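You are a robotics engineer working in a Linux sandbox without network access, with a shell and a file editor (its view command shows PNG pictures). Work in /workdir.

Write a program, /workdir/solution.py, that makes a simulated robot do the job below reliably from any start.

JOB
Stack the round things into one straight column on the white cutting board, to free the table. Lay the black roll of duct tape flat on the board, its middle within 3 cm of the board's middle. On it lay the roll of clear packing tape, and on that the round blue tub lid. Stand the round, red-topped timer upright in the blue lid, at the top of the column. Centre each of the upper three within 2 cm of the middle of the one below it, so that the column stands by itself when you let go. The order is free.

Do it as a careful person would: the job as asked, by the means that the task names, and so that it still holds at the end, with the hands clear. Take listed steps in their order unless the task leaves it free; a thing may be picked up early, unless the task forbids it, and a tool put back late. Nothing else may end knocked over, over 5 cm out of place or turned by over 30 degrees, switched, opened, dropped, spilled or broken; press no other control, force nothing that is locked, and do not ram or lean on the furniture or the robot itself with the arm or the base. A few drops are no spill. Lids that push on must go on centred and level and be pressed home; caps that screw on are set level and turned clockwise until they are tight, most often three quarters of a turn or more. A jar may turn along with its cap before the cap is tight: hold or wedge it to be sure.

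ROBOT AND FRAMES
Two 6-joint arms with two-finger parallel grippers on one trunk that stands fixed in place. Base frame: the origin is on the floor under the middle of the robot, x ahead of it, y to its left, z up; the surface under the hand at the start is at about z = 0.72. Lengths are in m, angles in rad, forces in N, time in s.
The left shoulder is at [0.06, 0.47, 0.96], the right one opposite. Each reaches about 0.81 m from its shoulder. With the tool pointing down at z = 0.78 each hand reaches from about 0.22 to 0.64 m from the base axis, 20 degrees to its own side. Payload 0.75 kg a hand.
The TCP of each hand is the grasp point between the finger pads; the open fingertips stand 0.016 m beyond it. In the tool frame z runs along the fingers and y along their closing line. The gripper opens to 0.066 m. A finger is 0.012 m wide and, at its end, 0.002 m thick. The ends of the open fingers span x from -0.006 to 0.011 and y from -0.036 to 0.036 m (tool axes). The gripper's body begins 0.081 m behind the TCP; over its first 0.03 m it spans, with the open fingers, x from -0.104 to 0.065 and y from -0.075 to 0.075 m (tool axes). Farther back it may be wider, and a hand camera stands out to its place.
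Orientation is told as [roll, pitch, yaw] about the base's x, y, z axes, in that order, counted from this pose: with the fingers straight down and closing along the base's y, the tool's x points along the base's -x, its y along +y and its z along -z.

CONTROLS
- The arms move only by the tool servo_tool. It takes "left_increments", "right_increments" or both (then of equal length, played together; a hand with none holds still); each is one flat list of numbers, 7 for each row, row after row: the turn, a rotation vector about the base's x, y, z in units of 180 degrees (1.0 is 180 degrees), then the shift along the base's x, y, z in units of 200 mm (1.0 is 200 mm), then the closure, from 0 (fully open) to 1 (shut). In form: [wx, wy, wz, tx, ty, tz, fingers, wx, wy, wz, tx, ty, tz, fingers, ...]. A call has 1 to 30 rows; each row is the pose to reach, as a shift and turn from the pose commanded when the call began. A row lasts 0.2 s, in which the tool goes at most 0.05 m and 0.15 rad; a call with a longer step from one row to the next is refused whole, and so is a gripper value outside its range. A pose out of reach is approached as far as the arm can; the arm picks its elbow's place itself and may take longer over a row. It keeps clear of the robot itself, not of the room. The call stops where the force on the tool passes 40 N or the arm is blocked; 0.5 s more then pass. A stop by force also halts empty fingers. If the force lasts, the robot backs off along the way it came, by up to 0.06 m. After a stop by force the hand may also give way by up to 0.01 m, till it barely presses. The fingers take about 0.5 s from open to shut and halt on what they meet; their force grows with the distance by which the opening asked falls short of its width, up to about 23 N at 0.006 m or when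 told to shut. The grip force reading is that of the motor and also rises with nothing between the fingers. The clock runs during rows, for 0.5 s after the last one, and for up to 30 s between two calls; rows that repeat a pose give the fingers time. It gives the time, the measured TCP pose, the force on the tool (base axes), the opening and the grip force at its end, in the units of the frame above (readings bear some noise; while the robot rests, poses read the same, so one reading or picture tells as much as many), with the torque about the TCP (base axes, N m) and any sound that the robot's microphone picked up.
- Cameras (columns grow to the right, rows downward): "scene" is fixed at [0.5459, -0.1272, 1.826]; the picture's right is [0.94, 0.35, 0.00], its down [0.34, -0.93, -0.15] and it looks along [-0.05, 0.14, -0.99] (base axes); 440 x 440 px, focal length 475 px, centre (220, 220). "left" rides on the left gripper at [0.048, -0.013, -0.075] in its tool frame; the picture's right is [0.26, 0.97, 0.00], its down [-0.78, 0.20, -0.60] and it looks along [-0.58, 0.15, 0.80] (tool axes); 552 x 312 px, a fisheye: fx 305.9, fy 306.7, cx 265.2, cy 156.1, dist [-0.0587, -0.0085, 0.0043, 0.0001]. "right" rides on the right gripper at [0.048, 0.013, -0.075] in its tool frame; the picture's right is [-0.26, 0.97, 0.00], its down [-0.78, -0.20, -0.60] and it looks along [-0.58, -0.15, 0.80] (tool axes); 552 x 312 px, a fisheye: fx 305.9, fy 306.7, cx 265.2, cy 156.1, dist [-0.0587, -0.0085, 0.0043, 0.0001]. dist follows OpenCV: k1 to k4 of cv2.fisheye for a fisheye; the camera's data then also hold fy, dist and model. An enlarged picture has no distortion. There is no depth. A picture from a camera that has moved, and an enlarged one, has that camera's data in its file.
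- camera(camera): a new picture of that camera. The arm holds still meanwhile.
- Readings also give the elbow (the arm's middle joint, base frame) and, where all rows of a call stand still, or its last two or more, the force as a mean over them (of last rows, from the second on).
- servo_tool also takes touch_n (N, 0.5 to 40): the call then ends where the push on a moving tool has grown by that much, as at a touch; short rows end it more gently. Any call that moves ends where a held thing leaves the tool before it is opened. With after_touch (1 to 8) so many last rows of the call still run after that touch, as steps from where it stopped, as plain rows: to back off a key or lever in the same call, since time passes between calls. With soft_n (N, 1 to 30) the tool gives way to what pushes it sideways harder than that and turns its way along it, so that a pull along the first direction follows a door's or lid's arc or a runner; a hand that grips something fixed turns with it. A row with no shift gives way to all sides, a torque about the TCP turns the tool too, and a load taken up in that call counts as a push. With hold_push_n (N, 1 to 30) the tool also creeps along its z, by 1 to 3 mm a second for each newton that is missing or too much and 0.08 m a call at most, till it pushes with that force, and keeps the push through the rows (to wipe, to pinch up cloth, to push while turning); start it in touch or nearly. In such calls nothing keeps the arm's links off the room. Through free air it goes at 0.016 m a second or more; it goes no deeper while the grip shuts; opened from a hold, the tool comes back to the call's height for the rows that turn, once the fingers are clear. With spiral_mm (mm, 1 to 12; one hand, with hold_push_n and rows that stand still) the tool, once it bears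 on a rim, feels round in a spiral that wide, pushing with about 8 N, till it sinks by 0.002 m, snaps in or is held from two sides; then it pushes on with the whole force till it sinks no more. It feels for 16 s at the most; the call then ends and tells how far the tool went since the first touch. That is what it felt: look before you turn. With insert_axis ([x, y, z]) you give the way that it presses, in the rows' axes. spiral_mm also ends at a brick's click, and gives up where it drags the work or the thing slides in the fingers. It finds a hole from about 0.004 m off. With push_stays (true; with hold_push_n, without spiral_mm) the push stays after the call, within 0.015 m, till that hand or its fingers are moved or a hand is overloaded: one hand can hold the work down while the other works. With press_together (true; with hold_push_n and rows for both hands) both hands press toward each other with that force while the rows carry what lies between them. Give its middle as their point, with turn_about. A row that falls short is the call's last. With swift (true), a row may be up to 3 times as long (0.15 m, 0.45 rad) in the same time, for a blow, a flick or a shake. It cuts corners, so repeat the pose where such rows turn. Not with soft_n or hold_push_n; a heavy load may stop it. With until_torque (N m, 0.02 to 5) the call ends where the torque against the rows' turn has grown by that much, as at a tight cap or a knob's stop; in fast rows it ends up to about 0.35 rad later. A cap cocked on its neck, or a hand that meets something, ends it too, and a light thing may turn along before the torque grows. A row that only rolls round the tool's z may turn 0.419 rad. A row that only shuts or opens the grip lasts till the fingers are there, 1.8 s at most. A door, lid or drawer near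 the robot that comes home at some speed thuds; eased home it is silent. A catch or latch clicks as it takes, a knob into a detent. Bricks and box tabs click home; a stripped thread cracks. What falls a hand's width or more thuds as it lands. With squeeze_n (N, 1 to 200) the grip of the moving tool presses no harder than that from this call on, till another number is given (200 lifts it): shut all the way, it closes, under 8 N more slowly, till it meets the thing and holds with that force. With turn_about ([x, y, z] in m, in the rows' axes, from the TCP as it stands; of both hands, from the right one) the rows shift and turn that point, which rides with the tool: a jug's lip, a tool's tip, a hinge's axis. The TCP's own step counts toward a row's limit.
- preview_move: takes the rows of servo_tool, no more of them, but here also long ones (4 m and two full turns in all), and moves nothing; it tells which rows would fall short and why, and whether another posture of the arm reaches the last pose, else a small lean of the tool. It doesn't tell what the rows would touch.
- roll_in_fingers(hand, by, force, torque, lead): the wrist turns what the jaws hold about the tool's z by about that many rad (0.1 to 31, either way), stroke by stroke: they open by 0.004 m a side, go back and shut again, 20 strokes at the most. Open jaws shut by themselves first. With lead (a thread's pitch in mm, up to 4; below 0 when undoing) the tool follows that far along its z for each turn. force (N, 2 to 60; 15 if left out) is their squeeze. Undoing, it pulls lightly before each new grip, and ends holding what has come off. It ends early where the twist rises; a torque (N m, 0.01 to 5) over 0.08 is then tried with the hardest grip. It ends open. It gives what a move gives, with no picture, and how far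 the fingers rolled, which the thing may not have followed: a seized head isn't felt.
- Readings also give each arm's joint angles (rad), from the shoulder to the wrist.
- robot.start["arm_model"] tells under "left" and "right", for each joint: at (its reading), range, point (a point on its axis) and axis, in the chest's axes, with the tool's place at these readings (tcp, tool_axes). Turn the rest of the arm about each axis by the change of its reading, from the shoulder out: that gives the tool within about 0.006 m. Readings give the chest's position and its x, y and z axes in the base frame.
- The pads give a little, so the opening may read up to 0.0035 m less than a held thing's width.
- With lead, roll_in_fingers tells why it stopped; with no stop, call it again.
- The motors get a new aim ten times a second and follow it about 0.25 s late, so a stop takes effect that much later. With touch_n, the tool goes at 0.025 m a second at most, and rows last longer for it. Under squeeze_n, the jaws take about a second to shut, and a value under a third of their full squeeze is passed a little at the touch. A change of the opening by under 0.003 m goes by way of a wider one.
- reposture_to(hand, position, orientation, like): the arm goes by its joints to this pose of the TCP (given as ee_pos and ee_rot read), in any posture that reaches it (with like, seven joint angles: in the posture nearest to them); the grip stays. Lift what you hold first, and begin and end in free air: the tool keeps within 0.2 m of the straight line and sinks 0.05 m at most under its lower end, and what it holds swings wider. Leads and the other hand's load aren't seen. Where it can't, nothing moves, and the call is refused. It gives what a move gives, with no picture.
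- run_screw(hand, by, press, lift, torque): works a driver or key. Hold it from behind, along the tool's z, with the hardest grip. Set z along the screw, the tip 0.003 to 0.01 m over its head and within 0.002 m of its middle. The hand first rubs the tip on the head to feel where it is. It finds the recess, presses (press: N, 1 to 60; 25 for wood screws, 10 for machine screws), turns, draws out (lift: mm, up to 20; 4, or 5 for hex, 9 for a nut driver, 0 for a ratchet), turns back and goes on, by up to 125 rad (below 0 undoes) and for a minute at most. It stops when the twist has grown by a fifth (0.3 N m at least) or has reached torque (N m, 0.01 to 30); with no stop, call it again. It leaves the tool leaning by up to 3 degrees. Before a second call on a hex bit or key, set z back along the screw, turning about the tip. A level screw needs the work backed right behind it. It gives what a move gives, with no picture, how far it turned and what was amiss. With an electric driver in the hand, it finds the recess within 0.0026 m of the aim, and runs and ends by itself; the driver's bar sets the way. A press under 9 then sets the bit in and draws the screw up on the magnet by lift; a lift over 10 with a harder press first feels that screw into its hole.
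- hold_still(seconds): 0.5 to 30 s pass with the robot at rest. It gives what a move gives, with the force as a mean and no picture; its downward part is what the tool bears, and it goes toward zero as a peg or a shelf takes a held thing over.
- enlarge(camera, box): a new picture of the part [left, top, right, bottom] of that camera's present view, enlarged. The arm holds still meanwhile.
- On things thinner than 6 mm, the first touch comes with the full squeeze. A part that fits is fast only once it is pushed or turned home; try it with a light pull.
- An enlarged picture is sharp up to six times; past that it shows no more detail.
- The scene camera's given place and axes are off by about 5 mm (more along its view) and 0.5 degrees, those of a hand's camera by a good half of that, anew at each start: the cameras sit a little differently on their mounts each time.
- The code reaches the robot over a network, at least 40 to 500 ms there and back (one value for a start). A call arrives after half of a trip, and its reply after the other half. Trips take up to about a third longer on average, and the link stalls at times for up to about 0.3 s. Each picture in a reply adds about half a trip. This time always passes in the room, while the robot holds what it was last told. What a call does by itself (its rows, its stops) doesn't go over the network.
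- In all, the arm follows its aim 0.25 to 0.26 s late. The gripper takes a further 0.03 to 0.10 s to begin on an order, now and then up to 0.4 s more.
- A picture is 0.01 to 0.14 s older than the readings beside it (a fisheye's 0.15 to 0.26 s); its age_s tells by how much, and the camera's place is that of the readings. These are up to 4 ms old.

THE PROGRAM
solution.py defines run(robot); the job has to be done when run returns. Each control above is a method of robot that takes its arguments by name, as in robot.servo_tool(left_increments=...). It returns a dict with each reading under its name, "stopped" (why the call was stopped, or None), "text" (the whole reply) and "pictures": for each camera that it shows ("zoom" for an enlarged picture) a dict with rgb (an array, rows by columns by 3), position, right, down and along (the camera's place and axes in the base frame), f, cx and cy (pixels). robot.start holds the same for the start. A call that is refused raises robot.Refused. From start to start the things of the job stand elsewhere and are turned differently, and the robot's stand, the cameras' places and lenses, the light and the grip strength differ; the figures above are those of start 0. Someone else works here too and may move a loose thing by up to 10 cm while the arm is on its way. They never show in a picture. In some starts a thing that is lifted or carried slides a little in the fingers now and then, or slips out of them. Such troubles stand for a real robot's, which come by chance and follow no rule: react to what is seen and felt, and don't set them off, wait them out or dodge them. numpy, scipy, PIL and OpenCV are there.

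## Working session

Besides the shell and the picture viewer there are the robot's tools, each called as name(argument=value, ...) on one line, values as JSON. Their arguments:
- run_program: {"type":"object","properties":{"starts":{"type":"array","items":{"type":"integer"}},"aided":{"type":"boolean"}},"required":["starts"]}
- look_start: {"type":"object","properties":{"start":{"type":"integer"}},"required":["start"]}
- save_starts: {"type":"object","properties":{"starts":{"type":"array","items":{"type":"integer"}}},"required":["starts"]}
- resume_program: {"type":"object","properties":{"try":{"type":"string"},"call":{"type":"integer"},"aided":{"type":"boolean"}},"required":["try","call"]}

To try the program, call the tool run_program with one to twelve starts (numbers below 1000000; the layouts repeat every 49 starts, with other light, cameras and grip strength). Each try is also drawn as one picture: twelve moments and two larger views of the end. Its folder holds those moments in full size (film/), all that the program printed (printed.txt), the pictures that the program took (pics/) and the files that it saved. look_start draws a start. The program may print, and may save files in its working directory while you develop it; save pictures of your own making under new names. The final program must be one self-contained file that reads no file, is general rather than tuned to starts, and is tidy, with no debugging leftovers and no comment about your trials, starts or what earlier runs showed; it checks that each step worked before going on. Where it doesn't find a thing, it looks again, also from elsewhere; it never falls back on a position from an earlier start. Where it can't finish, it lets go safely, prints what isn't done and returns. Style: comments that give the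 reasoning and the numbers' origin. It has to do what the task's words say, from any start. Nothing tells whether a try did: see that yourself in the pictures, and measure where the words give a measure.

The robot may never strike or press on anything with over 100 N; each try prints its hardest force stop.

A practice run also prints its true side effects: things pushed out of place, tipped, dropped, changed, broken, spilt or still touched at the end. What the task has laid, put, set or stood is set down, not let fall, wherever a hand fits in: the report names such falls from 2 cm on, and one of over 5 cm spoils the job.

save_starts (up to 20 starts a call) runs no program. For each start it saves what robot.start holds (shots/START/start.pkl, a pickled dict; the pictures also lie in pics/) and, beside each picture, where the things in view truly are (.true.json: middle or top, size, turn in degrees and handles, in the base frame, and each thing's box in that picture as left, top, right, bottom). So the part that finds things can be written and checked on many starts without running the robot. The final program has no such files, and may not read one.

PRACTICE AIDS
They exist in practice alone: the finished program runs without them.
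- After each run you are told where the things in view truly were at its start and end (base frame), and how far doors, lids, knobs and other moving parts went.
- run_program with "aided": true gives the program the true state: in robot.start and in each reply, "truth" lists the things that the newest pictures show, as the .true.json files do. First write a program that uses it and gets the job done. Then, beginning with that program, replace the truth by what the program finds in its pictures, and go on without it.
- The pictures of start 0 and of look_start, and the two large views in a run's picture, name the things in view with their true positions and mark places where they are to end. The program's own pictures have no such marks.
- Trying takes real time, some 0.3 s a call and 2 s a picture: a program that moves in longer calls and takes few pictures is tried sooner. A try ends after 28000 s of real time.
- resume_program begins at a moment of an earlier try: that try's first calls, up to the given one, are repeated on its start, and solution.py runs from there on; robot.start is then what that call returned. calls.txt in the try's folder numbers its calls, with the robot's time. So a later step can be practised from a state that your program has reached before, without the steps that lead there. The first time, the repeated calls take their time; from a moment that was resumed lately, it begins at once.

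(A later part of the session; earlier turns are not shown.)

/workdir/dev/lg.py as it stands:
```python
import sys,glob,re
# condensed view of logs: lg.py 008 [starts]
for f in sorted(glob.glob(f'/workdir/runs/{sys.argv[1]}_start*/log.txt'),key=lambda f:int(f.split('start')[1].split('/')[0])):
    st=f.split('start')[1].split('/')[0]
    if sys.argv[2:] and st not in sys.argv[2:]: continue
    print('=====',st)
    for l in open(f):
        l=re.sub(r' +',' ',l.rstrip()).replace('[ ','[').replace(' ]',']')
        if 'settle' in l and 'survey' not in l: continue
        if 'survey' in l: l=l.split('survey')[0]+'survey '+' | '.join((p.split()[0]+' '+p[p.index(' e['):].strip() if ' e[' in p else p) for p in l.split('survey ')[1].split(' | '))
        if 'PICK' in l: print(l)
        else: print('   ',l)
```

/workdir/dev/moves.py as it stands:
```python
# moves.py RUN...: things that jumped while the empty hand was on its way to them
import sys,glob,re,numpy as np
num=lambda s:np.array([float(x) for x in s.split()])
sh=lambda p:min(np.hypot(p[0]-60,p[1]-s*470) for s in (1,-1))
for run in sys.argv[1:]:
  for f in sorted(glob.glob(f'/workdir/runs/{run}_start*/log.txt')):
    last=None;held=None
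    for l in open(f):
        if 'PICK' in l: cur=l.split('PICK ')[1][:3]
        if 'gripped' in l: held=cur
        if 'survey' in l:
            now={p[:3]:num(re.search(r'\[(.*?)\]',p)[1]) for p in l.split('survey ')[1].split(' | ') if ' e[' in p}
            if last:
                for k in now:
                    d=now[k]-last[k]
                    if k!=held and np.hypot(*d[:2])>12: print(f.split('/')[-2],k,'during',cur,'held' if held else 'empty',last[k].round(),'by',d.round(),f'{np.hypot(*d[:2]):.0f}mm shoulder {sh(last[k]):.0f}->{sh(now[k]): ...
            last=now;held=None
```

View /tmp/m.png

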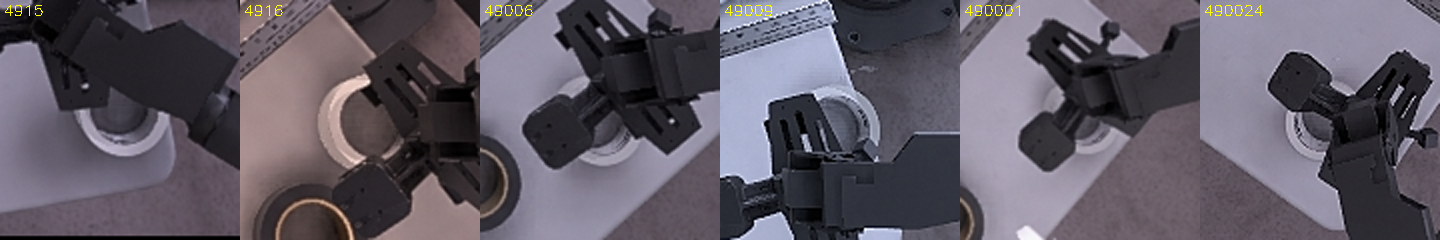

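run_program(starts=[4916,9818,4909,490033,490003,49028,4920,9827,49025,490018,4925,49001], aided=true)

```text
start 4916: the program ran to its end; ended at 427 s after 263 calls; force stops 0; side effects: none; picture: runs/023_start4916/film.png
truly, at the start (base frame, m): duct tape middle [0.473, 0.248, 0.744], turned -80.0 degrees; cutting board top [0.449, -0.142, 0.731], turned 95.0 degrees; packing tape roll middle [0.338, 0.2, 0.744], turned -94.0 degrees; tub lid middle [0.648, -0.4, 0.729], turned -175.0 degrees; kitchen timer middle [0.418, -0.375, 0.737], turned -95.0 degrees; loose tape end middle [0.383, 0.255, 0.744], turned to 0.0 degrees (shut -12.0, open 100.0); steel ruler middle [0.456, 0.058, 0.721], turned -179.0 degrees; cutting board middle [0.449, -0.142, 0.726], turned 95.0 degrees; timer dial middle [0.418, -0.375, 0.768], turned to 0.0 degrees (shut 0.0, open 355.0); pencil middle [0.43, -0.465, 0.724], turned 7.0 degrees
truly, at the end (base frame, m): duct tape middle [0.446, -0.16, 0.755], turned -111.0 degrees; packing tape roll middle [0.445, -0.162, 0.803], turned 120.0 degrees; tub lid middle [0.449, -0.158, 0.836], turned -176.0 degrees; kitchen timer middle [0.451, -0.159, 0.849], turned -73.0 degrees; tape machine lever middle [0.418, -0.695, 0.833], turned to -0.0 degrees (shut 0.0, open 65.0); tape machine cover middle [0.363, -0.605, 0.799], turned to -0.0 degrees (shut 0.0, open 105.0); glue gun switch middle [0.412, -0.828, 0.83], slid to 0.0 (shut 0.0, open 0.007); glue stick in the gun middle [0.383, -0.877, 0.825], slid to 0.0 (shut 0.0, open 0.055); hot glue gun middle [0.428, -0.8, 0.774], turned 60.0 degrees; tape machine middle [0.408, -0.605, 0.76], turned -90.0 degrees; glue gun trigger middle [0.422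, -0.81, 0.763], turned to -0.0 degrees (shut 0.0, open 20.0); pencil middle [0.43, -0.465, 0.724], turned 7.0 degrees; hot glue gun cord middle [0.407, -1.0, 0.744]; hot glue gun plug middle [0.41, -1.078, 0.86], turned -180.0 degrees; five-cornered cardboard offcut middle [0.505, -0.916, 0.722], turned -78.0 degrees; cardboard patch middle [0.6, -0.762, 0.722], turned -5.0 degrees
truly, parts that move: loose tape end turns from -12 (shut) to 100 (open) degrees: 0 at the start, -10.8 to 0.8 on the way, -9.5 at the end; timer dial turns from 0 (shut) to 355 (open) degrees: 0 at the start, 0 to 0 on the way, 0 at the end; tape machine lever turns from 0 (shut) to 65 (open) degrees: -0 at the start, -0 to -0 on the way, -0 at the end; tape machine cover turns from 0 (shut) to 105 (open) degrees: -0 at the start, -0 to -0 on the way, -0 at the end; glue gun switch slides from 0 (shut) to 7 (open) mm: 0 at the start, 0 to 0 on the way, 0 at the end; glue stick in the gun slides from 0 (shut) to 55 (open) mm: 0 at the start, 0 to 0 on the way, 0 at the end; glue gun trigger turns from 0 (shut) to 20 (open) degrees: -0 at the start, -0 to -0 on the way, -0 at the end; end of the front tape strip turns from 0 (shut) to 150 (open) degrees: -0.1 at the start, -0.1 to -0.1 on the way, -0.1 at the end
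Looking again after this: the left hand's camera does not show the duct tape where it was.
Looking again after this: stopped in row 15 (left hand): the held thing left the tool; the commanded pose is now the measured one.
Looking again after this: the packing tape has slipped from the fingers.
Once more after this: stopped in row 1 (left hand): the held thing left the tool; the commanded pose is now the measured one.
Looking again after this: the packing tape has slipped from the fingers.
Once more after this: stopped in row 1 (left hand): the held thing left the tool; the commanded pose is now the measured one.
The column stands.

start 9818: the program ran to its end; ended at 456 s after 237 calls; force stops 0; side effects: none; picture: runs/023_start9818/film.png
truly, at the start (base frame, m): duct tape middle [0.616, 0.245, 0.744], turned 81.0 degrees; cutting board top [0.545, -0.149, 0.731], turned -97.0 degrees; packing tape roll middle [0.358, 0.144, 0.744], turned 161.0 degrees; tub lid middle [0.604, -0.444, 0.729], turned 14.0 degrees; kitchen timer middle [0.377, -0.474, 0.737], turned 115.0 degrees; loose tape end middle [0.4, 0.086, 0.744], turned to 0.0 degrees (shut -12.0, open 100.0); steel ruler middle [0.408, 0.058, 0.721], turned -180.0 degrees; cutting board middle [0.545, -0.149, 0.726], turned -97.0 degrees; tape strip middle [0.494, 0.323, 0.72], turned -110.0 degrees; timer dial middle [0.377, -0.474, 0.768], turned to 0.0 degrees (shut 0.0, open 355.0); pencil middle [0.33, -0.565, 0.724], turned 7.0 degrees; three-cornered cardboard offcut middle [0.745, 0.17, 0.722], turned -82.0 degrees
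truly, at the end (base frame, m): duct tape middle [0.538, -0.152, 0.755], turned 12.0 degrees; packing tape roll middle [0.542, -0.151, 0.803], turned 169.0 degrees; tub lid middle [0.549, -0.146, 0.836], turned 42.0 degrees; kitchen timer middle [0.548, -0.15, 0.849], turned -160.0 degrees; tape machine lever middle [0.318, -0.795, 0.833], turned to -0.0 degrees (shut 0.0, open 65.0); tape machine cover middle [0.263, -0.705, 0.799], turned to -0.0 degrees (shut 0.0, open 105.0); tape machine middle [0.308, -0.705, 0.76], turned -90.0 degrees; glue gun switch middle [0.312, -0.928, 0.83], slid to 0.0 (shut 0.0, open 0.007); pencil middle [0.33, -0.565, 0.724], turned 7.0 degrees; hot glue gun middle [0.328, -0.9, 0.774], turned 60.0 degrees; glue stick in the gun middle [0.283, -0.977, 0.825], slid to 0.0 (shut 0.0, open 0.055); cardboard strip middle [0.475, -0.585, 0.722], turned 3.0 degrees; marker pen middle [0.515, -0.781, 0.729], turned -55.0 degrees; cardboard patch middle [0.5, -0.862, 0.722], turned -5.0 degrees; guest score wheel middle [0.515, -0.937, 0.732], turned to 0.0 degrees (shut 0.0, open 300.0); five-cornered cardboard offcut middle [0.405, -1.016, 0.722], turned -78.0 degrees
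truly, parts that move: loose tape end turns from -12 (shut) to 100 (open) degrees: 0 at the start, -1.7 to 0 on the way, -1.7 at the end; timer dial turns from 0 (shut) to 355 (open) degrees: 0 at the start, 0 to 0 on the way, 0 at the end; tape machine lever turns from 0 (shut) to 65 (open) degrees: -0 at the start, -0 to -0 on the way, -0 at the end; tape machine cover turns from 0 (shut) to 105 (open) degrees: -0 at the start, -0 to -0 on the way, -0 at the end; glue gun trigger turns from 0 (shut) to 20 (open) degrees: -0 at the start, -0 to -0 on the way, -0 at the end; guest score wheel turns from 0 (shut) to 300 (open) degrees: 0 at the start, 0 to 0 on the way, 0 at the end; end of the front tape strip turns from 0 (shut) to 150 (open) degrees: -0.1 at the start, -0.1 to -0.1 on the way, -0.1 at the end; end of the middle tape strip turns from 0 (shut) to 150 (open) degrees: -24 at the start, -24 to -24 on the way, -24 at the end
Looking again after this: the right hand's camera does not show the packing tape where it was.
The column stands.

start 4909: the program ran to its end; ended at 319 s after 189 calls; force stops 0; side effects: none; picture: runs/023_start4909/film.png
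truly, at the start (base frame, m): duct tape middle [0.754, 0.347, 0.744], turned -147.0 degrees; cutting board top [0.529, -0.029, 0.731], turned -88.0 degrees; packing tape roll middle [0.37, 0.319, 0.744], turned 88.0 degrees; tub lid middle [0.683, -0.277, 0.729], turned -162.0 degrees; kitchen timer middle [0.544, -0.245, 0.737], turned 94.0 degrees; loose tape end middle [0.326, 0.263, 0.744], turned to 0.0 degrees (shut -12.0, open 100.0); timer dial middle [0.544, -0.245, 0.768], turned to 0.0 degrees (shut 0.0, open 355.0); cutting board middle [0.529, -0.029, 0.726], turned -88.0 degrees; steel ruler middle [0.506, 0.178, 0.721], turned -179.0 degrees; pencil middle [0.48, -0.415, 0.724], turned 7.0 degrees
truly, at the end (base frame, m): duct tape middle [0.531, -0.044, 0.755], turned 177.0 degrees; cutting board top [0.529, -0.029, 0.731], turned -87.0 degrees; packing tape roll middle [0.53, -0.045, 0.803], turned -37.0 degrees; tub lid middle [0.53, -0.045, 0.836], turned -141.0 degrees; kitchen timer middle [0.53, -0.043, 0.849], turned 99.0 degrees; tape machine lever middle [0.468, -0.645, 0.833], turned to -0.0 degrees (shut 0.0, open 65.0); glue gun switch middle [0.462, -0.778, 0.83], slid to 0.0 (shut 0.0, open 0.007); glue stick in the gun middle [0.433, -0.827, 0.825], slid to 0.0 (shut 0.0, open 0.055); tape machine cover middle [0.413, -0.555, 0.799], turned to -0.0 degrees (shut 0.0, open 105.0); hot glue gun middle [0.478, -0.75, 0.774], turned 60.0 degrees; glue gun trigger middle [0.472, -0.76, 0.763], turned to -0.0 degrees (shut 0.0, open 20.0); tape machine middle [0.458, -0.555, 0.76], turned -90.0 degrees; hot glue gun plug middle [0.46, -1.028, 0.86], turned -180.0 degrees; hot glue gun cord middle [0.457, -0.95, 0.744]; five-cornered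 cardboard offcut middle [0.555, -0.866, 0.722], turned -78.0 degrees; pencil middle [0.48, -0.415, 0.724], turned 7.0 degrees
truly, parts that move: loose tape end turns from -12 (shut) to 100 (open) degrees: 0 at the start, 0 to 9.9 on the way, 5.4 at the end; timer dial turns from 0 (shut) to 355 (open) degrees: 0 at the start, 0 to 0 on the way, 0 at the end; tape machine lever turns from 0 (shut) to 65 (open) degrees: -0 at the start, -0 to -0 on the way, -0 at the end; glue gun switch slides from 0 (shut) to 7 (open) mm: 0 at the start, 0 to 0 on the way, 0 at the end; glue stick in the gun slides from 0 (shut) to 55 (open) mm: 0 at the start, 0 to 0 on the way, 0 at the end; tape machine cover turns from 0 (shut) to 105 (open) degrees: -0 at the start, -0 to -0 on the way, -0 at the end; glue gun trigger turns from 0 (shut) to 20 (open) degrees: -0 at the start, -0 to -0 on the way, -0 at the end; end of the middle tape strip turns from 0 (shut) to 150 (open) degrees: -24 at the start, -24 to -24 on the way, -24 at the end
Looking again after this: stopped in row 8 (left hand): the held thing left the tool; the commanded pose is now the measured one.
Looking again after this: the left hand's camera does not show the packing tape where it was.
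The column stands.

start 490033: the program ran to its end; ended at 282 s after 161 calls; force stops 0; side effects: none; picture: runs/023_start490033/film.png
truly, at the start (base frame, m): duct tape middle [0.537, 0.363, 0.744], turned -88.0 degrees; cutting board top [0.448, 0.002, 0.731], turned -88.0 degrees; packing tape roll middle [0.33, 0.299, 0.744], turned 86.0 degrees; tub lid middle [0.642, -0.294, 0.729], turned 28.0 degrees; kitchen timer middle [0.427, -0.334, 0.737], turned 111.0 degrees; steel ruler middle [0.425, 0.208, 0.721], turned -179.0 degrees; loose tape end middle [0.285, 0.244, 0.744], turned to 0.0 degrees (shut -12.0, open 100.0); cutting board middle [0.448, 0.002, 0.726], turned -88.0 degrees; timer dial middle [0.427, -0.334, 0.768], turned to 0.0 degrees (shut 0.0, open 355.0); end of the front tape strip middle [0.604, 0.501, 0.72], turned to -0.1 degrees (shut 0.0, open 150.0)
truly, at the end (base frame, m): duct tape middle [0.444, 0.008, 0.755], turned -130.0 degrees; packing tape roll middle [0.447, 0.004, 0.803], turned 117.0 degrees; tub lid middle [0.455, 0.005, 0.836], turned 44.0 degrees; kitchen timer middle [0.452, 0.003, 0.849], turned 98.0 degrees; tape machine lever middle [0.418, -0.645, 0.833], turned to -0.0 degrees (shut 0.0, open 65.0); glue gun switch middle [0.412, -0.778, 0.83], slid to 0.0 (shut 0.0, open 0.007); glue stick in the gun middle [0.383, -0.827, 0.825], slid to 0.0 (shut 0.0, open 0.055); tape machine cover middle [0.363, -0.555, 0.799], turned to -0.0 degrees (shut 0.0, open 105.0); hot glue gun middle [0.428, -0.75, 0.774], turned 60.0 degrees; glue gun trigger middle [0.422, -0.76, 0.763], turned to -0.0 degrees (shut 0.0, open 20.0); tape machine middle [0.408, -0.555, 0.76], turned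 -90.0 degrees; hot glue gun plug middle [0.41, -1.028, 0.86], turned -180.0 degrees; hot glue gun cord middle [0.407, -0.95, 0.744]; five-cornered cardboard offcut middle [0.505, -0.866, 0.722], turned -78.0 degrees; pencil middle [0.43, -0.415, 0.724], turned 7.0 degrees; cardboard patch middle [0.6, -0.712, 0.722], turned -5.0 degrees
truly, parts that move: loose tape end turns from -12 (shut) to 100 (open) degrees: 0 at the start, 0 to 1.2 on the way, 1.2 at the end; timer dial turns from 0 (shut) to 355 (open) degrees: 0 at the start, 0 to 0.2 on the way, 0.2 at the end; end of the front tape strip turns from 0 (shut) to 150 (open) degrees: -0.1 at the start, -0.1 to -0.1 on the way, -0.1 at the end; tape machine lever turns from 0 (shut) to 65 (open) degrees: -0 at the start, -0 to -0 on the way, -0 at the end; glue gun switch slides from 0 (shut) to 7 (open) mm: 0 at the start, 0 to 0 on the way, 0 at the end; glue stick in the gun slides from 0 (shut) to 55 (open) mm: 0 at the start, 0 to 0 on the way, 0 at the end; tape machine cover turns from 0 (shut) to 105 (open) degrees: -0 at the start, -0 to -0 on the way, -0 at the end; glue gun trigger turns from 0 (shut) to 20 (open) degrees: -0 at the start, -0 to -0 on the way, -0 at the end
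Looking again after this: the right hand's camera does not show the tub lid where it was.
The column stands.

start 490003: the program ran to its end; ended at 352 s after 214 calls; force stops 0; side effects: none; picture: runs/023_start490003/film.png
truly, at the start (base frame, m): duct tape middle [0.696, 0.288, 0.744], turned 23.0 degrees; cutting board top [0.518, -0.048, 0.731], turned -88.0 degrees; packing tape roll middle [0.373, 0.262, 0.744], turned -38.0 degrees; tub lid middle [0.684, -0.336, 0.729], turned 166.0 degrees; kitchen timer middle [0.481, -0.346, 0.737], turned -136.0 degrees; cutting board middle [0.518, -0.048, 0.726], turned -88.0 degrees; timer dial middle [0.481, -0.346, 0.768], turned to 0.0 degrees (shut 0.0, open 355.0); steel ruler middle [0.495, 0.158, 0.721], turned -179.0 degrees
truly, at the end (base frame, m): duct tape middle [0.529, -0.061, 0.755], turned -8.0 degrees; packing tape roll middle [0.527, -0.063, 0.803], turned -34.0 degrees; tub lid middle [0.527, -0.062, 0.836], turned -156.0 degrees; kitchen timer middle [0.53, -0.057, 0.849], turned -145.0 degrees; tape machine lever middle [0.418, -0.695, 0.833], turned to -0.0 degrees (shut 0.0, open 65.0); tape machine cover middle [0.363, -0.605, 0.799], turned to -0.0 degrees (shut 0.0, open 105.0); glue gun switch middle [0.412, -0.828, 0.83], slid to 0.0 (shut 0.0, open 0.007); glue stick in the gun middle [0.383, -0.877, 0.825], slid to 0.0 (shut 0.0, open 0.055); hot glue gun middle [0.428, -0.8, 0.774], turned 60.0 degrees; tape machine middle [0.408, -0.605, 0.76], turned -90.0 degrees; glue gun trigger middle [0.422, -0.81, 0.763], turned to -0.0 degrees (shut 0.0, open 20.0); pencil middle [0.43, -0.465, 0.724], turned 7.0 degrees; hot glue gun plug middle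 [0.41, -1.078, 0.86], turned -180.0 degrees; hot glue gun cord middle [0.407, -1.0, 0.744]; five-cornered cardboard offcut middle [0.505, -0.916, 0.722], turned -78.0 degrees; cardboard patch middle [0.6, -0.762, 0.722], turned -5.0 degrees
truly, parts that move: timer dial turns from 0 (shut) to 355 (open) degrees: 0 at the start, 0 to 2 on the way, 0.6 at the end; tape machine lever turns from 0 (shut) to 65 (open) degrees: -0 at the start, -0 to -0 on the way, -0 at the end; tape machine cover turns from 0 (shut) to 105 (open) degrees: -0 at the start, -0 to -0 on the way, -0 at the end; glue gun switch slides from 0 (shut) to 7 (open) mm: 0 at the start, 0 to 0 on the way, 0 at the end; glue stick in the gun slides from 0 (shut) to 55 (open) mm: 0 at the start, 0 to 0 on the way, 0 at the end; glue gun trigger turns from 0 (shut) to 20 (open) degrees: -0 at the start, -0 to -0 on the way, -0 at the end; loose tape end turns from -12 (shut) to 100 (open) degrees: 0 at the start, -2.1 to 0.1 on the way, -2.1 at the end; end of the front tape strip turns from 0 (shut) to 150 (open) degrees: -0.1 at the start, -0.1 to -0.1 on the way, -0.1 at the end
Looking again after this: the right hand's camera does not show the packing tape where it was.
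Looking again after this: stopped in row 6 (right hand): the held thing left the tool; the commanded pose is now the measured one.
The column stands.

start 49028: the program ran to its end; ended at 434 s after 247 calls; force stops 0; side effects: none; picture: runs/023_start49028/film.png
truly, at the start (base frame, m): duct tape middle [0.535, 0.399, 0.744], turned 174.0 degrees; cutting board top [0.556, -0.013, 0.731], turned -87.0 degrees; packing tape roll middle [0.375, 0.384, 0.744], turned 44.0 degrees; tub lid middle [0.624, -0.305, 0.729], turned -34.0 degrees; kitchen timer middle [0.382, -0.31, 0.737], turned 169.0 degrees; loose tape end middle [0.305, 0.373, 0.744], turned to 0.0 degrees (shut -12.0, open 100.0); steel ruler middle [0.481, 0.208, 0.721], turned -180.0 degrees; cutting board middle [0.556, -0.013, 0.726], turned -87.0 degrees; timer dial middle [0.382, -0.31, 0.768], turned to 0.0 degrees (shut 0.0, open 355.0)
truly, at the end (base frame, m): duct tape middle [0.556, -0.015, 0.755], turned 28.0 degrees; cutting board top [0.556, -0.013, 0.731], turned -87.0 degrees; packing tape roll middle [0.562, -0.003, 0.803], turned 113.0 degrees; tub lid middle [0.559, 0.002, 0.836], turned -21.0 degrees; kitchen timer middle [0.56, 0.0, 0.849], turned -108.0 degrees; tape machine lever middle [0.468, -0.645, 0.833], turned to -0.0 degrees (shut 0.0, open 65.0); glue gun switch middle [0.461, -0.778, 0.83], slid to 0.0 (shut 0.0, open 0.007); glue stick in the gun middle [0.433, -0.827, 0.825], slid to 0.0 (shut 0.0, open 0.055); tape machine cover middle [0.413, -0.555, 0.799], turned to -0.0 degrees (shut 0.0, open 105.0); hot glue gun middle [0.478, -0.75, 0.774], turned 60.0 degrees; glue gun trigger middle [0.472, -0.76, 0.763], turned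 to -0.0 degrees (shut 0.0, open 20.0); tape machine middle [0.458, -0.555, 0.76], turned -90.0 degrees; hot glue gun plug middle [0.46, -1.028, 0.86], turned 180.0 degrees; hot glue gun cord middle [0.457, -0.95, 0.744]; five-cornered cardboard offcut middle [0.555, -0.866, 0.722], turned -78.0 degrees; pencil middle [0.48, -0.415, 0.724], turned 7.0 degrees
truly, parts that move: loose tape end turns from -12 (shut) to 100 (open) degrees: 0 at the start, -4.2 to 0 on the way, -3.9 at the end; timer dial turns from 0 (shut) to 355 (open) degrees: 0 at the start, 0 to 0 on the way, 0 at the end; tape machine lever turns from 0 (shut) to 65 (open) degrees: -0 at the start, -0 to -0 on the way, -0 at the end; glue gun switch slides from 0 (shut) to 7 (open) mm: 0 at the start, 0 to 0 on the way, 0 at the end; glue stick in the gun slides from 0 (shut) to 55 (open) mm: 0 at the start, 0 to 0 on the way, 0 at the end; tape machine cover turns from 0 (shut) to 105 (open) degrees: -0 at the start, -0 to -0 on the way, -0 at the end; glue gun trigger turns from 0 (shut) to 20 (open) degrees: -0 at the start, -0 to -0 on the way, -0 at the end; bend of the front tape strip turns from 0 (shut) to 100 (open) degrees: -0.2 at the start, -0.2 to -0.2 on the way, -0.2 at the end
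Looking again after this: stopped in row 14 (left hand): the held thing left the tool; the commanded pose is now the measured one.
Looking again after this: the left hand's camera does not show the duct tape where it was.
Looking again after this: the right hand's camera does not show the duct tape where it was.
The column stands.

start 4920: the program ran to its end; ended at 274 s after 154 calls; force stops 0; side effects: none; picture: runs/023_start4920/film.png
truly, at the start (base frame, m): duct tape middle [0.629, 0.339, 0.744], turned 3.0 degrees; cutting board top [0.463, 0.001, 0.731], turned -94.0 degrees; packing tape roll middle [0.415, 0.384, 0.744], turned 5.0 degrees; tub lid middle [0.642, -0.271, 0.729], turned 80.0 degrees; kitchen timer middle [0.459, -0.36, 0.737], turned -32.0 degrees; cutting board middle [0.463, 0.001, 0.726], turned -94.0 degrees; steel ruler middle [0.456, 0.195, 0.721], turned -180.0 degrees; timer dial middle [0.459, -0.36, 0.768], turned to 0.0 degrees (shut 0.0, open 355.0); loose tape end middle [0.354, 0.42, 0.744], turned to 0.0 degrees (shut -12.0, open 100.0)
truly, at the end (base frame, m): duct tape middle [0.456, -0.003, 0.755], turned -48.0 degrees; packing tape roll middle [0.46, -0.003, 0.803], turned -83.0 degrees; tub lid middle [0.464, -0.005, 0.836], turned 96.0 degrees; kitchen timer middle [0.463, -0.005, 0.849], turned 43.0 degrees; tape machine lever middle [0.418, -0.695, 0.833], turned to -0.0 degrees (shut 0.0, open 65.0); tape machine cover middle [0.363, -0.605, 0.799], turned to -0.0 degrees (shut 0.0, open 105.0); glue gun switch middle [0.411, -0.828, 0.83], slid to 0.0 (shut 0.0, open 0.007); glue stick in the gun middle [0.383, -0.877, 0.825], slid to 0.0 (shut 0.0, open 0.055); hot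 glue gun middle [0.428, -0.8, 0.774], turned 60.0 degrees; tape machine middle [0.408, -0.605, 0.76], turned -90.0 degrees; glue gun trigger middle [0.422, -0.81, 0.763], turned to -0.0 degrees (shut 0.0, open 20.0); pencil middle [0.43, -0.465, 0.724], turned 7.0 degrees; hot glue gun plug middle [0.41, -1.078, 0.86], turned 180.0 degrees; hot glue gun cord middle [0.407, -1.0, 0.744]; five-cornered cardboard offcut middle [0.505, -0.916, 0.722], turned -78.0 degrees; cardboard patch middle [0.6, -0.762, 0.722], turned -5.0 degrees
truly, parts that move: timer dial turns from 0 (shut) to 355 (open) degrees: 0 at the start, 0 to 0 on the way, 0 at the end; loose tape end turns from -12 (shut) to 100 (open) degrees: 0 at the start, 0 to 0.1 on the way, 0.1 at the end; tape machine lever turns from 0 (shut) to 65 (open) degrees: -0 at the start, -0 to -0 on the way, -0 at the end; tape machine cover turns from 0 (shut) to 105 (open) degrees: -0 at the start, -0 to -0 on the way, -0 at the end; glue gun switch slides from 0 (shut) to 7 (open) mm: 0 at the start, 0 to 0 on the way, 0 at the end; glue stick in the gun slides from 0 (shut) to 55 (open) mm: 0 at the start, 0 to 0 on the way, 0 at the end; glue gun trigger turns from 0 (shut) to 20 (open) degrees: -0 at the start, -0 to -0 on the way, -0 at the end; bend of the front tape strip turns from 0 (shut) to 100 (open) degrees: -0.2 at the start, -0.2 to -0.2 on the way, -0.2 at the end
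The column stands.

start 9827: the program ran to its end; ended at 331 s after 233 calls; force stops 0; side effects: none; picture: runs/023_start9827/film.png
truly, at the start (base frame, m): duct tape middle [0.714, 0.294, 0.744], turned 29.0 degrees; cutting board top [0.479, -0.107, 0.731], turned -88.0 degrees; packing tape roll middle [0.457, 0.328, 0.744], turned -56.0 degrees; tub lid middle [0.487, -0.367, 0.729], turned -160.0 degrees; kitchen timer middle [0.359, -0.364, 0.737], turned -35.0 degrees; cutting board middle [0.479, -0.107, 0.726], turned -88.0 degrees; steel ruler middle [0.456, 0.1, 0.721], turned -179.0 degrees; loose tape end middle [0.459, 0.399, 0.744], turned to 0.0 degrees (shut -12.0, open 100.0); timer dial middle [0.359, -0.364, 0.768], turned to 0.0 degrees (shut 0.0, open 355.0); tape strip middle [0.594, 0.423, 0.72], turned -110.0 degrees; pencil middle [0.43, -0.465, 0.724], turned 7.0 degrees
truly, at the end (base frame, m): duct tape middle [0.48, -0.108, 0.755], turned -17.0 degrees; packing tape roll middle [0.48, -0.107, 0.803], turned -155.0 degrees; tub lid middle [0.482, -0.112, 0.836], turned -179.0 degrees; kitchen timer middle [0.489, -0.111, 0.849], turned -8.0 degrees; tape machine lever middle [0.418, -0.695, 0.833], turned to -0.0 degrees (shut 0.0, open 65.0); tape machine cover middle [0.363, -0.605, 0.799], turned to -0.0 degrees (shut 0.0, open 105.0); glue gun switch middle [0.412, -0.828, 0.83], slid to 0.0 (shut 0.0, open 0.007); glue stick in the gun middle [0.383, -0.877, 0.825], slid to 0.0 (shut 0.0, open 0.055); hot glue gun middle [0.428, -0.8, 0.774], turned 60.0 degrees; tape machine middle [0.408, -0.605, 0.76], turned -90.0 degrees; glue gun trigger middle [0.422, -0.81, 0.763], turned to -0.0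 degrees (shut 0.0, open 20.0); pencil middle [0.43, -0.465, 0.724], turned 7.0 degrees; hot glue gun plug middle [0.41, -1.078, 0.86], turned -180.0 degrees; hot glue gun cord middle [0.407, -1.0, 0.744]; five-cornered cardboard offcut middle [0.505, -0.916, 0.722], turned -78.0 degrees; marker pen middle [0.615, -0.681, 0.729], turned -55.0 degrees
truly, parts that move: loose tape end turns from -12 (shut) to 100 (open) degrees: 0 at the start, -0.5 to 0 on the way, -0.4 at the end; timer dial turns from 0 (shut) to 355 (open) degrees: 0 at the start, 0 to 0.7 on the way, 0.7 at the end; tape machine lever turns from 0 (shut) to 65 (open) degrees: -0 at the start, -0 to -0 on the way, -0 at the end; tape machine cover turns from 0 (shut) to 105 (open) degrees: -0 at the start, -0 to -0 on the way, -0 at the end; glue gun trigger turns from 0 (shut) to 20 (open) degrees: -0 at the start, -0 to -0 on the way, -0 at the end; end of the front tape strip turns from 0 (shut) to 150 (open) degrees: -0.1 at the start, -0.1 to -0.1 on the way, -0.1 at the end; end of the middle tape strip turns from 0 (shut) to 150 (open) degrees: -24 at the start, -24 to -24 on the way, -24 at the end; end of the back tape strip turns from 0 (shut) to 150 (open) degrees: -23.9 at the start, -23.9 to -23.9 on the way, -23.9 at the end
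The column stands.

start 49025: the program ran to its end; ended at 418 s after 220 calls; force stops 0; side effects: none; picture: runs/023_start49025/film.png
truly, at the start (base frame, m): duct tape middle [0.6, 0.246, 0.744], turned 63.0 degrees; cutting board top [0.479, -0.132, 0.731], turned -88.0 degrees; packing tape roll middle [0.344, 0.235, 0.744], turned -60.0 degrees; tub lid middle [0.539, -0.424, 0.729], turned -2.0 degrees; kitchen timer middle [0.349, -0.398, 0.737], turned -10.0 degrees; cutting board middle [0.479, -0.132, 0.726], turned -88.0 degrees; steel ruler middle [0.456, 0.075, 0.721], turned -179.0 degrees; timer dial middle [0.349, -0.398, 0.768], turned to 0.0 degrees (shut 0.0, open 355.0)
truly, at the end (base frame, m): duct tape middle [0.476, -0.135, 0.755], turned 14.0 degrees; packing tape roll middle [0.479, -0.132, 0.803], turned -98.0 degrees; tub lid middle [0.477, -0.132, 0.836], turned 25.0 degrees; kitchen timer middle [0.481, -0.133, 0.849], turned 14.0 degrees; tape machine cover middle [0.363, -0.655, 0.799], turned to -0.0 degrees (shut 0.0, open 105.0); tape machine lever middle [0.418, -0.745, 0.833], turned to -0.0 degrees (shut 0.0, open 65.0); glue gun switch middle [0.412, -0.878, 0.83], slid to 0.0 (shut 0.0, open 0.007); tape machine middle [0.408, -0.655, 0.76], turned -90.0 degrees; glue stick in the gun middle [0.383, -0.927, 0.825], slid to 0.0 (shut 0.0, open 0.055); hot glue gun middle [0.428, -0.85, 0.774], turned 60.0 degrees; glue gun trigger middle [0.422, -0.86, 0.763], turned to -0.0 degrees (shut 0.0, open 20.0); pencil middle [0.43, -0.515, 0.724], turned 7.0 degrees; marker pen middle [0.615, -0.731, 0.729], turned -55.0 degrees; cardboard strip middle [0.575, -0.535, 0.722], turned 3.0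 degrees; cardboard patch middle [0.6, -0.812, 0.722], turned -5.0 degrees
truly, parts that move: timer dial turns from 0 (shut) to 355 (open) degrees: 0 at the start, 0 to 0 on the way, 0 at the end; tape machine cover turns from 0 (shut) to 105 (open) degrees: -0 at the start, -0 to -0 on the way, -0 at the end; tape machine lever turns from 0 (shut) to 65 (open) degrees: -0 at the start, -0 to -0 on the way, -0 at the end; glue gun switch slides from 0 (shut) to 7 (open) mm: 0 at the start, 0 to 0 on the way, 0 at the end; glue stick in the gun slides from 0 (shut) to 55 (open) mm: 0 at the start, 0 to 0 on the way, 0 at the end; glue gun trigger turns from 0 (shut) to 20 (open) degrees: -0 at the start, -0 to -0 on the way, -0 at the end; loose tape end turns from -12 (shut) to 100 (open) degrees: -0 at the start, -0 to -0 on the way, -0 at the end; end of the front tape strip turns from 0 (shut) to 150 (open) degrees: -0.1 at the start, -0.1 to -0.1 on the way, -0.1 at the end
The column stands.

start 490018: the program ran to its end; ended at 375 s after 243 calls; force stops 0; side effects: none; picture: runs/023_start490018/film.png
truly, at the start (base frame, m): duct tape middle [0.616, 0.245, 0.744], turned 81.0 degrees; cutting board top [0.545, -0.149, 0.731], turned -97.0 degrees; packing tape roll middle [0.358, 0.144, 0.744], turned 161.0 degrees; tub lid middle [0.604, -0.444, 0.729], turned 14.0 degrees; kitchen timer middle [0.377, -0.474, 0.737], turned 115.0 degrees; cutting board middle [0.545, -0.149, 0.726], turned -97.0 degrees; timer dial middle [0.377, -0.474, 0.768], turned to 0.0 degrees (shut 0.0, open 355.0); steel ruler middle [0.408, 0.058, 0.721], turned -180.0 degrees; loose tape end middle [0.4, 0.086, 0.744], turned to 0.0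 degrees (shut -12.0, open 100.0); pencil middle [0.33, -0.565, 0.724], turned 7.0 degrees; cardboard strip middle [0.475, -0.585, 0.722], turned 3.0 degrees
truly, at the end (base frame, m): duct tape middle [0.539, -0.153, 0.755], turned 14.0 degrees; packing tape roll middle [0.541, -0.153, 0.803], turned 104.0 degrees; tub lid middle [0.543, -0.152, 0.836], turned 42.0 degrees; kitchen timer middle [0.548, -0.151, 0.849], turned 134.0 degrees; tape machine lever middle [0.317, -0.795, 0.833], turned to -0.0 degrees (shut 0.0, open 65.0); tape machine cover middle [0.263, -0.705, 0.799], turned to -0.0 degrees (shut 0.0, open 105.0); tape machine middle [0.308, -0.705, 0.76], turned -90.0 degrees; glue gun switch middle [0.311, -0.928, 0.83], slid to 0.0 (shut 0.0, open 0.007); pencil middle [0.33, -0.565, 0.724], turned 7.0 degrees; hot glue gun middle [0.328, -0.9, 0.774], turned 60.0 degrees; glue gun trigger middle [0.322, -0.91, 0.763], turned to -0.0 degrees (shut 0.0, open 20.0); glue stick in the gun middle [0.283, -0.977, 0.825], slid to 0.0 (shut 0.0, open 0.055); cardboard strip middle [0.475, -0.585, 0.722], turned 3.0 degrees; marker pen middle [0.515, -0.781, 0.729], turned -55.0 degrees; cardboard patch middle [0.5, -0.862, 0.722], turned -5.0 degrees; guest score wheel middle [0.515, -0.938, 0.732], turned to 0.0 degrees (shut 0.0, open 300.0)
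truly, parts that move: timer dial turns from 0 (shut) to 355 (open) degrees: 0 at the start, 0 to 0 on the way, 0 at the end; loose tape end turns from -12 (shut) to 100 (open) degrees: 0 at the start, -6.3 to 0 on the way, -6.3 at the end; tape machine lever turns from 0 (shut) to 65 (open) degrees: -0 at the start, -0 to -0 on the way, -0 at the end; tape machine cover turns from 0 (shut) to 105 (open) degrees: -0 at the start, -0 to -0 on the way, -0 at the end; glue gun trigger turns from 0 (shut) to 20 (open) degrees: -0 at the start, -0 to -0 on the way, -0 at the end; guest score wheel turns from 0 (shut) to 300 (open) degrees: 0 at the start, 0 to 0 on the way, 0 at the end; end of the front tape strip turns from 0 (shut) to 150 (open) degrees: -0.1 at the start, -0.1 to -0.1 on the way, -0.1 at the end; end of the middle tape strip turns from 0 (shut) to 150 (open) degrees: -24 at the start, -24 to -24 on the way, -24 at the end
The column stands.

start 4925: the program ran to its end; ended at 333 s after 222 calls; force stops 0; side effects: none; picture: runs/023_start4925/film.png
truly, at the start (base frame, m): duct tape middle [0.6, 0.246, 0.744], turned 63.0 degrees; cutting board top [0.479, -0.132, 0.731], turned -88.0 degrees; packing tape roll middle [0.344, 0.235, 0.744], turned -61.0 degrees; tub lid middle [0.539, -0.424, 0.729], turned -2.0 degrees; kitchen timer middle [0.349, -0.398, 0.737], turned -10.0 degrees; cutting board middle [0.479, -0.132, 0.726], turned -88.0 degrees; timer dial middle [0.349, -0.398, 0.768], turned to 0.0 degrees (shut 0.0, open 355.0); loose tape end middle [0.351, 0.306, 0.744], turned to -0.0 degrees (shut -12.0, open 100.0); steel ruler middle [0.456, 0.075, 0.721], turned -180.0 degrees; pencil middle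 [0.43, -0.515, 0.724], turned 7.0 degrees
truly, at the end (base frame, m): duct tape middle [0.472, -0.136, 0.755], turned 14.0 degrees; packing tape roll middle [0.475, -0.134, 0.803], turned -89.0 degrees; tub lid middle [0.48, -0.128, 0.836], turned 41.0 degrees; kitchen timer middle [0.479, -0.13, 0.849], turned 15.0 degrees; tape machine cover middle [0.363, -0.655, 0.799], turned to -0.0 degrees (shut 0.0, open 105.0); tape machine lever middle [0.418, -0.745, 0.833], turned to -0.0 degrees (shut 0.0, open 65.0); glue gun switch middle [0.411, -0.878, 0.83], slid to 0.0 (shut 0.0, open 0.007); tape machine middle [0.408, -0.655, 0.76], turned -90.0 degrees; glue stick in the gun middle [0.383, -0.927, 0.825], slid to 0.0 (shut 0.0, open 0.055); hot glue gun middle [0.428, -0.85, 0.774], turned 60.0 degrees; glue gun trigger middle [0.422, -0.86, 0.763], turned to -0.0 degrees (shut 0.0, open 20.0); pencil middle [0.43, -0.515, 0.724], turned 7.0 degrees; marker pen middle [0.615, -0.731, 0.729], turned -55.0 degrees; cardboard strip middle [0.575, -0.535, 0.722], turned 3.0 degrees
truly, parts that move: timer dial turns from 0 (shut) to 355 (open) degrees: 0 at the start, 0 to 0 on the way, 0 at the end; loose tape end turns from -12 (shut) to 100 (open) degrees: -0 at the start, -0 to 0.5 on the way, 0.5 at the end; tape machine cover turns from 0 (shut) to 105 (open) degrees: -0 at the start, -0 to -0 on the way, -0 at the end; tape machine lever turns from 0 (shut) to 65 (open) degrees: -0 at the start, -0 to -0 on the way, -0 at the end; glue stick in the gun slides from 0 (shut) to 55 (open) mm: 0 at the start, 0 to 0 on the way, 0 at the end; glue gun trigger turns from 0 (shut) to 20 (open) degrees: -0 at the start, -0 to -0 on the way, -0 at the end; end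 of the front tape strip turns from 0 (shut) to 150 (open) degrees: -0.1 at the start, -0.1 to -0.1 on the way, -0.1 at the end; bend of the front tape strip turns from 0 (shut) to 100 (open) degrees: -0.2 at the start, -0.2 to -0.2 on the way, -0.2 at the end
The column stands.

start 49001: the program ran to its end; ended at 334 s after 230 calls; force stops 0; side effects: none; picture: runs/023_start49001/film.png
truly, at the start (base frame, m): duct tape middle [0.67, 0.301, 0.744], turned 88.0 degrees; cutting board top [0.525, -0.048, 0.731], turned -88.0 degrees; packing tape roll middle [0.419, 0.355, 0.744], turned 41.0 degrees; tub lid middle [0.69, -0.357, 0.729], turned -89.0 degrees; kitchen timer middle [0.418, -0.36, 0.737], turned -99.0 degrees; cutting board middle [0.525, -0.048, 0.726], turned -88.0 degrees; timer dial middle [0.418, -0.36, 0.768], turned to 0.0 degrees (shut 0.0, open 355.0); steel ruler middle [0.502, 0.158, 0.721], turned -180.0 degrees
truly, at the end (base frame, m): duct tape middle [0.523, -0.056, 0.755], turned 10.0 degrees; packing tape roll middle [0.526, -0.053, 0.803], turned -16.0 degrees; tub lid middle [0.531, -0.053, 0.836], turned -43.0 degrees; kitchen timer middle [0.53, -0.052, 0.849], turned -128.0 degrees; tape machine lever middle [0.418, -0.695, 0.833], turned to -0.0 degrees (shut 0.0, open 65.0); tape machine cover middle [0.363, -0.605, 0.799], turned to -0.0 degrees (shut 0.0, open 105.0); glue gun switch middle [0.411, -0.828, 0.83], slid to 0.0 (shut 0.0, open 0.007); glue stick in the gun middle [0.383, -0.877, 0.825], slid to 0.0 (shut 0.0, open 0.055); hot glue gun middle [0.428, -0.8, 0.774], turned 60.0 degrees; tape machine middle [0.408, -0.605, 0.76], turned -90.0 degrees; glue gun trigger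 middle [0.422, -0.81, 0.763], turned to -0.0 degrees (shut 0.0, open 20.0); pencil middle [0.43, -0.465, 0.724], turned 7.0 degrees; hot glue gun plug middle [0.41, -1.078, 0.86], turned 180.0 degrees; hot glue gun cord middle [0.407, -1.0, 0.744]; five-cornered cardboard offcut middle [0.505, -0.916, 0.722], turned -78.0 degrees; cardboard patch middle [0.6, -0.762, 0.722], turned -5.0 degrees
truly, parts that move: timer dial turns from 0 (shut) to 355 (open) degrees: 0 at the start, 0 to 0 on the way, 0 at the end; loose tape end turns from -12 (shut) to 100 (open) degrees: 0 at the start, 0 to 3.7 on the way, 3.7 at the end; tape machine lever turns from 0 (shut) to 65 (open) degrees: -0 at the start, -0 to -0 on the way, -0 at the end; tape machine cover turns from 0 (shut) to 105 (open) degrees: -0 at the start, -0 to -0 on the way, -0 at the end; glue gun switch slides from 0 (shut) to 7 (open) mm: 0 at the start, 0 to 0 on the way, 0 at the end; glue stick in the gun slides from 0 (shut) to 55 (open) mm: 0 at the start, 0 to 0 on the way, 0 at the end; glue gun trigger turns from 0 (shut) to 20 (open) degrees: -0 at the start, -0 to -0 on the way, -0 at the end; end of the front tape strip turns from 0 (shut) to 150 (open) degrees: -0.1 at the start, -0.1 to -0.1 on the way, -0.1 at the end
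The column stands.
```

```bash
cd /workdir && python dev/holds.py 023 | sed 's/stopped in row \([0-9]*\) (\w* hand): the held thing left the tool[^!]*/slip r\1 /g' | cut -c1-150 | grep -E "^ ?(4916|4909|490003|49028|9827) "; python dev/moves.py 023; python dev/lg.py 023 4916 | cut -c1-200 | grep -v "settle\|sight" | sed -n 1,44p
```

```text
4909 duct l t0.82 g43 | 10k(46,5) ! STOP slip r8 ! slip r8 
4909 duct l t0.82 g41 | 8(44,4) 12(40,12) 12(39,12) | down 11 off15
4909 pack l t0.67 ! the left hand's camera does not show the packing tape where it was. off398
4909 pack l t0.67 g35 | 10k(36,1) 12(33,17) 13(31,17) | down 11 off1
4909 tub r t0.53 g29 | 5(30,1) 7(32,2) 10(35,2) | down 6 off3
4909 time r t0.45 g35 | 0(35,1) 0(35,0) 1(35,1) | down 2 off3
4916 duct l t0.22 ! the left hand's camera does not show the duct tape where it was. off369
4916 duct l t0.22 g37 | 2(37,1) ! STOP slip r15 ! slip r15 
4916 duct r t0.30 g40 | 5(40,2) 6(40,1) 5(40,1) | down 4 off3
4916 pack l t0.30 g39 | ! the packing tape has slipped from the fingers. ! STOP slip r1 ! Once more after this: stopped in row 1 (left hand): the held
4916 pack l t0.30 g38 | ! the packing tape has slipped from the fingers. ! STOP slip r1 ! Once more after this: stopped in row 1 (left hand): the held
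4916 pack l t0.30 g36 | 2(36,2) 3(38,3) 3(39,3) | down 5 off184
4916 pack r t0.22 g39 | 3(38,1) 2(39,1) 5(39,1) | down 3 off2
4916 tub r t0.22 g29 | 8(31,3) 10(30,3) 11(30,4) | down 4 off4
4916 time r t0.15 g34 | 2(33,0) 3(32,1) 4(33,1) | down 1 off2
9827 duct l t0.82 g41 | 10k(39,1) 0(36,2) 0k(33,3) | down -3 off1
9827 pack l t0.22 g32 | 0(33,0) 0(31,2) 0k(30,2) | down -6 off187
9827 pack r t0.22 g40 | 2(40,2) 0(39,1) 2(38,2) | down 2 off28
9827 pack r t0.22 g36 | 0(37,2) 6(36,2) | down -0 off1
9827 tub r t0.22 g28 | 6(32,6) 9(32,8) 8(34,9) | down 1 off4
9827 time r t0.15 g33 | 1(32,1) 1(33,2) 1(34,3) | down 9 off6
49028 duct l t0.60 g38 | 2(38,3) ! STOP slip r14 ! slip r14 
49028 duct l t0.82 ! the left hand's camera does not show the duct tape where it was. off301
49028 duct l t0.22 g35 | 4(36,2) 17(46,4) 17(44,5) | down 13 off168
49028 duct r t0.53 ! the right hand's camera does not show the duct tape where it was. off156
49028 duct r t0.53 g37 | 3(36,1) 5(38,0) 5(42,2) | down 6 off4
49028 pack l t0.67 g23 | 10k(22,11) 10k(33,6) 10k(36,5) | down 6 off13
49028 tub r t0.60 g24 | 2(26,1) 0(27,2) 5(32,3) | down 4 off6
49028 time r t0.67 g30 | 0(31,1) 0(37,4) 10(37,4) | down 5 off2
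490003 duct l t0.75 g34 | 0(33,1) 0k(33,2) 6(33,11) | down 8 off16
490003 pack l t0.22 g31 | 10k(30,3) 10k(31,3) 10k(30,3) | down -2 off181
490003 pack r t0.38 ! the right hand's camera does not show the packing tape where it was. off124
490003 pack r t0.30 g36 | 0(36,1) 1(36,0) | down -0 off3
490003 tub r t0.38 g24 | 7(28,5) 7(26,4) 6(29,5) | down -2 off2
490003 time r t0.38 g34 | ! STOP slip r6 ! slip r6 
490003 time r t0.38 g32 | 36(69,0) 38(69,1) 37(70,1) | down 36 off7
023_start490003 pac during pac empty [382.  33. 732.] by [ 44. -38.   0.] 58mm shoulder 543->591
023_start490033 tub during tub empty [ 649. -292.  720.] by [-41.  70.   0.] 81mm shoulder 615->602
023_start49028 duc during duc empty [405.  70. 732.] by [ -2. -63.   0.] 63mm shoulder 528->576
023_start4916 duc during duc empty [472. 236. 720.] by [ 69. -36.   0.] 78mm shoulder 474->551
023_start9818 pac during pac empty [345. 148. 720.] by [-52.  64.   0.] 82mm shoulder 430->348
===== 4916
    [7 11] survey duct e[-1.2 -11.8 0.] l1/0 off394 | pack e[-1.5 -12.2 0.] l0/0 off144 | tub e[1.3 -14.3 0.] l0/0 off678 | time e[-0. -14.6 0.] l1/0 off233 | board [449. -142.]
[7 11] PICK duct tape left cost 1.03 tilt 0.22 side 1 h -0.09->-1.05 [471.8 236.2 720.] -> [283.1 -86. 731.5] want [5.2 48. 35.4]
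    [12 27] Looking again after this: the left hand's camera does not show the duct tape where it was.
    [19 33] survey duct e[-1.3 -12. 0.] l1/0 off369 | pack e[-1.5 -12.2 0.] l0/0 off205 | tub e[1.3 -14.2 0.] l1/0 off678 | time e[-0. -14.6 0.] l1/0 off233 | board [449. -142.]
[19 33] PICK duct tape left cost 1.04 tilt 0.22 side 1 h 0.00->-1.05 [540.7 200. 720.] -> [283.1 -86. 731.5] want [5.2 48. 35.4]
    [28 55] gripped w 17.1 tcp-true [4.4 41.2 37.1] F 25.2
    [30 57] droop 2.2 w 17.1 tcp-true [4.2 42.3 37.1] tilt 1
    [31 61] STOP stopped in row 15 (left hand): the held thing left the tool; the commanded pose is now the measured one
    [31 61] Looking again after this: stopped in row 15 (left hand): the held thing left the tool; the commanded pose is now the measured one.
    [39 70] survey duct e[-1.2 -11.9 -1.] l1/1 off229 | pack e[-1.5 -12.2 0.] l0/0 off150 | tub e[1.3 -14.2 0.] l1/0 off678 | time e[-0. -14.6 0.] l1/0 off233 | board [446. -162.]
[39 70] PICK duct tape right cost 0.04 tilt 0.30 side 1 h 1.13->0.79 [383.8 45.1 720.] -> [444.8 -176. 731.5] want [6.6 48. 35.6]
    [52 98] gripped w 19.3 tcp-true [3.6 48.5 39.5] F 25.3
    [54 100] droop 5.4 w 18.9 tcp-true [1.7 48.5 39.8] tilt 2
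    [59 106] droop 5.7 w 18.9 tcp-true [0.3 48.5 40.1] tilt 1
    [62 110] droop 5.2 w 18.9 tcp-true [-0.1 47.4 40.] tilt 1
    [73 123] feel True [-3.7 -2.4 -3.6 -1.8 -2.4 -4. -0.8 -0.3 0.1 0.1]
    [73 123] down at [-0.2 1.9 4.4] w 18.9
    [82 135] survey duct e[-0.6 -12.5 0.5] l0/0 off3 | pack e[-1.5 -12.2 0.] l0/0 off376 | tub e[1.3 -14.2 0.] l1/0 off678 | time e[-0. -14.6 0.] l1/0 off233 | board [446. -162.]
[82 135] PICK packing tape left cost 1.10 tilt 0.30 side -1 h -0.26->-1.31 [336.5 187.8 720.] -> [273. -105.8 731.5] want [6.6 -45. 35.6]
    [92 157] gripped w 14.6 tcp-true [0.2 -54.8 39.2] F 24.8
    [93 159] Looking again after this: the packing tape has slipped from the fingers.
    [94 160] STOP stopped in row 1 (left hand): the held thing left the tool; the commanded pose is now the measured one
    [94 160] Once more after this: stopped in row 1 (left hand): the held thing left the tool; the commanded pose is now the measured one.
    [101 168] survey duct e[-0.6 -12.5 0.5] l0/0 off3 | pack e[-1.4 -12.2 0.] l0/0 off371 | tub e[1.3 -14.2 0.] l1/0 off672 | time e[-0. -14.6 0.] l1/0 off233 | board [446. -162.]
[101 168] PICK packing tape left cost 1.07 tilt 0.30 side -1 h -0.35->-1.31 [343.6 183.8 720.] -> [273. -105.8 731.5] want [6.6 -45. 35.6]
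    [110 188] gripped w 14.5 tcp-true [0.1 -54.4 38.2] F 24.8
    [111 190] Looking again after this: the packing tape has slipped from the fingers.
    [112 191] STOP stopped in row 1 (left hand): the held thing left the tool; the commanded pose is now the measured one
    [112 191] Once more after this: stopped in row 1 (left hand): the held thing left the tool; the commanded pose is now the measured one.
    [119 199] survey duct e[-0.6 -12.5 0.5] l0/0 off3 | pack e[-1.9 -11.7 0.] l0/0 off366 | tub e[1.3 -14.2 0.] l1/0 off666 | time e[-0. -14.6 0.] l1/0 off233 | board [446. -162.]
[119 199] PICK packing tape left cost 1.06 tilt 0.30 side -1 h -0.35->-1.31 [348.1 180.3 720.] -> [273. -105.8 731.5] want [6.6 -45. 35.6]
    [126 218] gripped w 14.2 tcp-true [-0.4 -54.4 36.3] F 25.1
    [128 220] droop 2.3 w 14.1 tcp-true [-0.3 -53.3 36.2] tilt 2
    [130 224] droop 3.4 w 13.3 tcp-true [2.3 -53.1 37.8] tilt 3
    [132 227] droop 3.4 w 13.4 tcp-true [4.1 -50.2 38.7] tilt 3
    [140 237] feel True [-2.1 -3.8 -1.9 -3.5 0.2 0. -0.1]
    [140 237] down at [-1.9 -0.6 5.2] w 13.3
    [151 253] survey duct e[-0.6 -12.5 0.5] l0/0 off3 | pack e[-0.9 -13.5 0.5] l0/0 off184 | tub e[1.3 -14.2 0.] l1/0 off485 | time e[-0. -14.6 0.] l1/0 off233 | board [446. -162.]
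[151 253] PICK packing tape right cost 0.09 tilt 0.22 side -1 h 1.57->0.61 [273.1 -107.5 731.5] -> [445.4 -172.5 779.5] want [5.2 -45. 35.4]
    [162 277] gripped w 14.1 tcp-true [2.7 -45.1 38.7] F 25.3
    [164 279] droop 2.9 w 14.1 tcp-true [3.2 -45.2 38.4] tilt 1
    [167 282] droop 2.0 w 14.1 tcp-true [2.7 -43.4 39.] tilt 1
    [171 288] droop 5.4 w 14.1 tcp-true [1.3 -43.9 38.9] tilt 1
```

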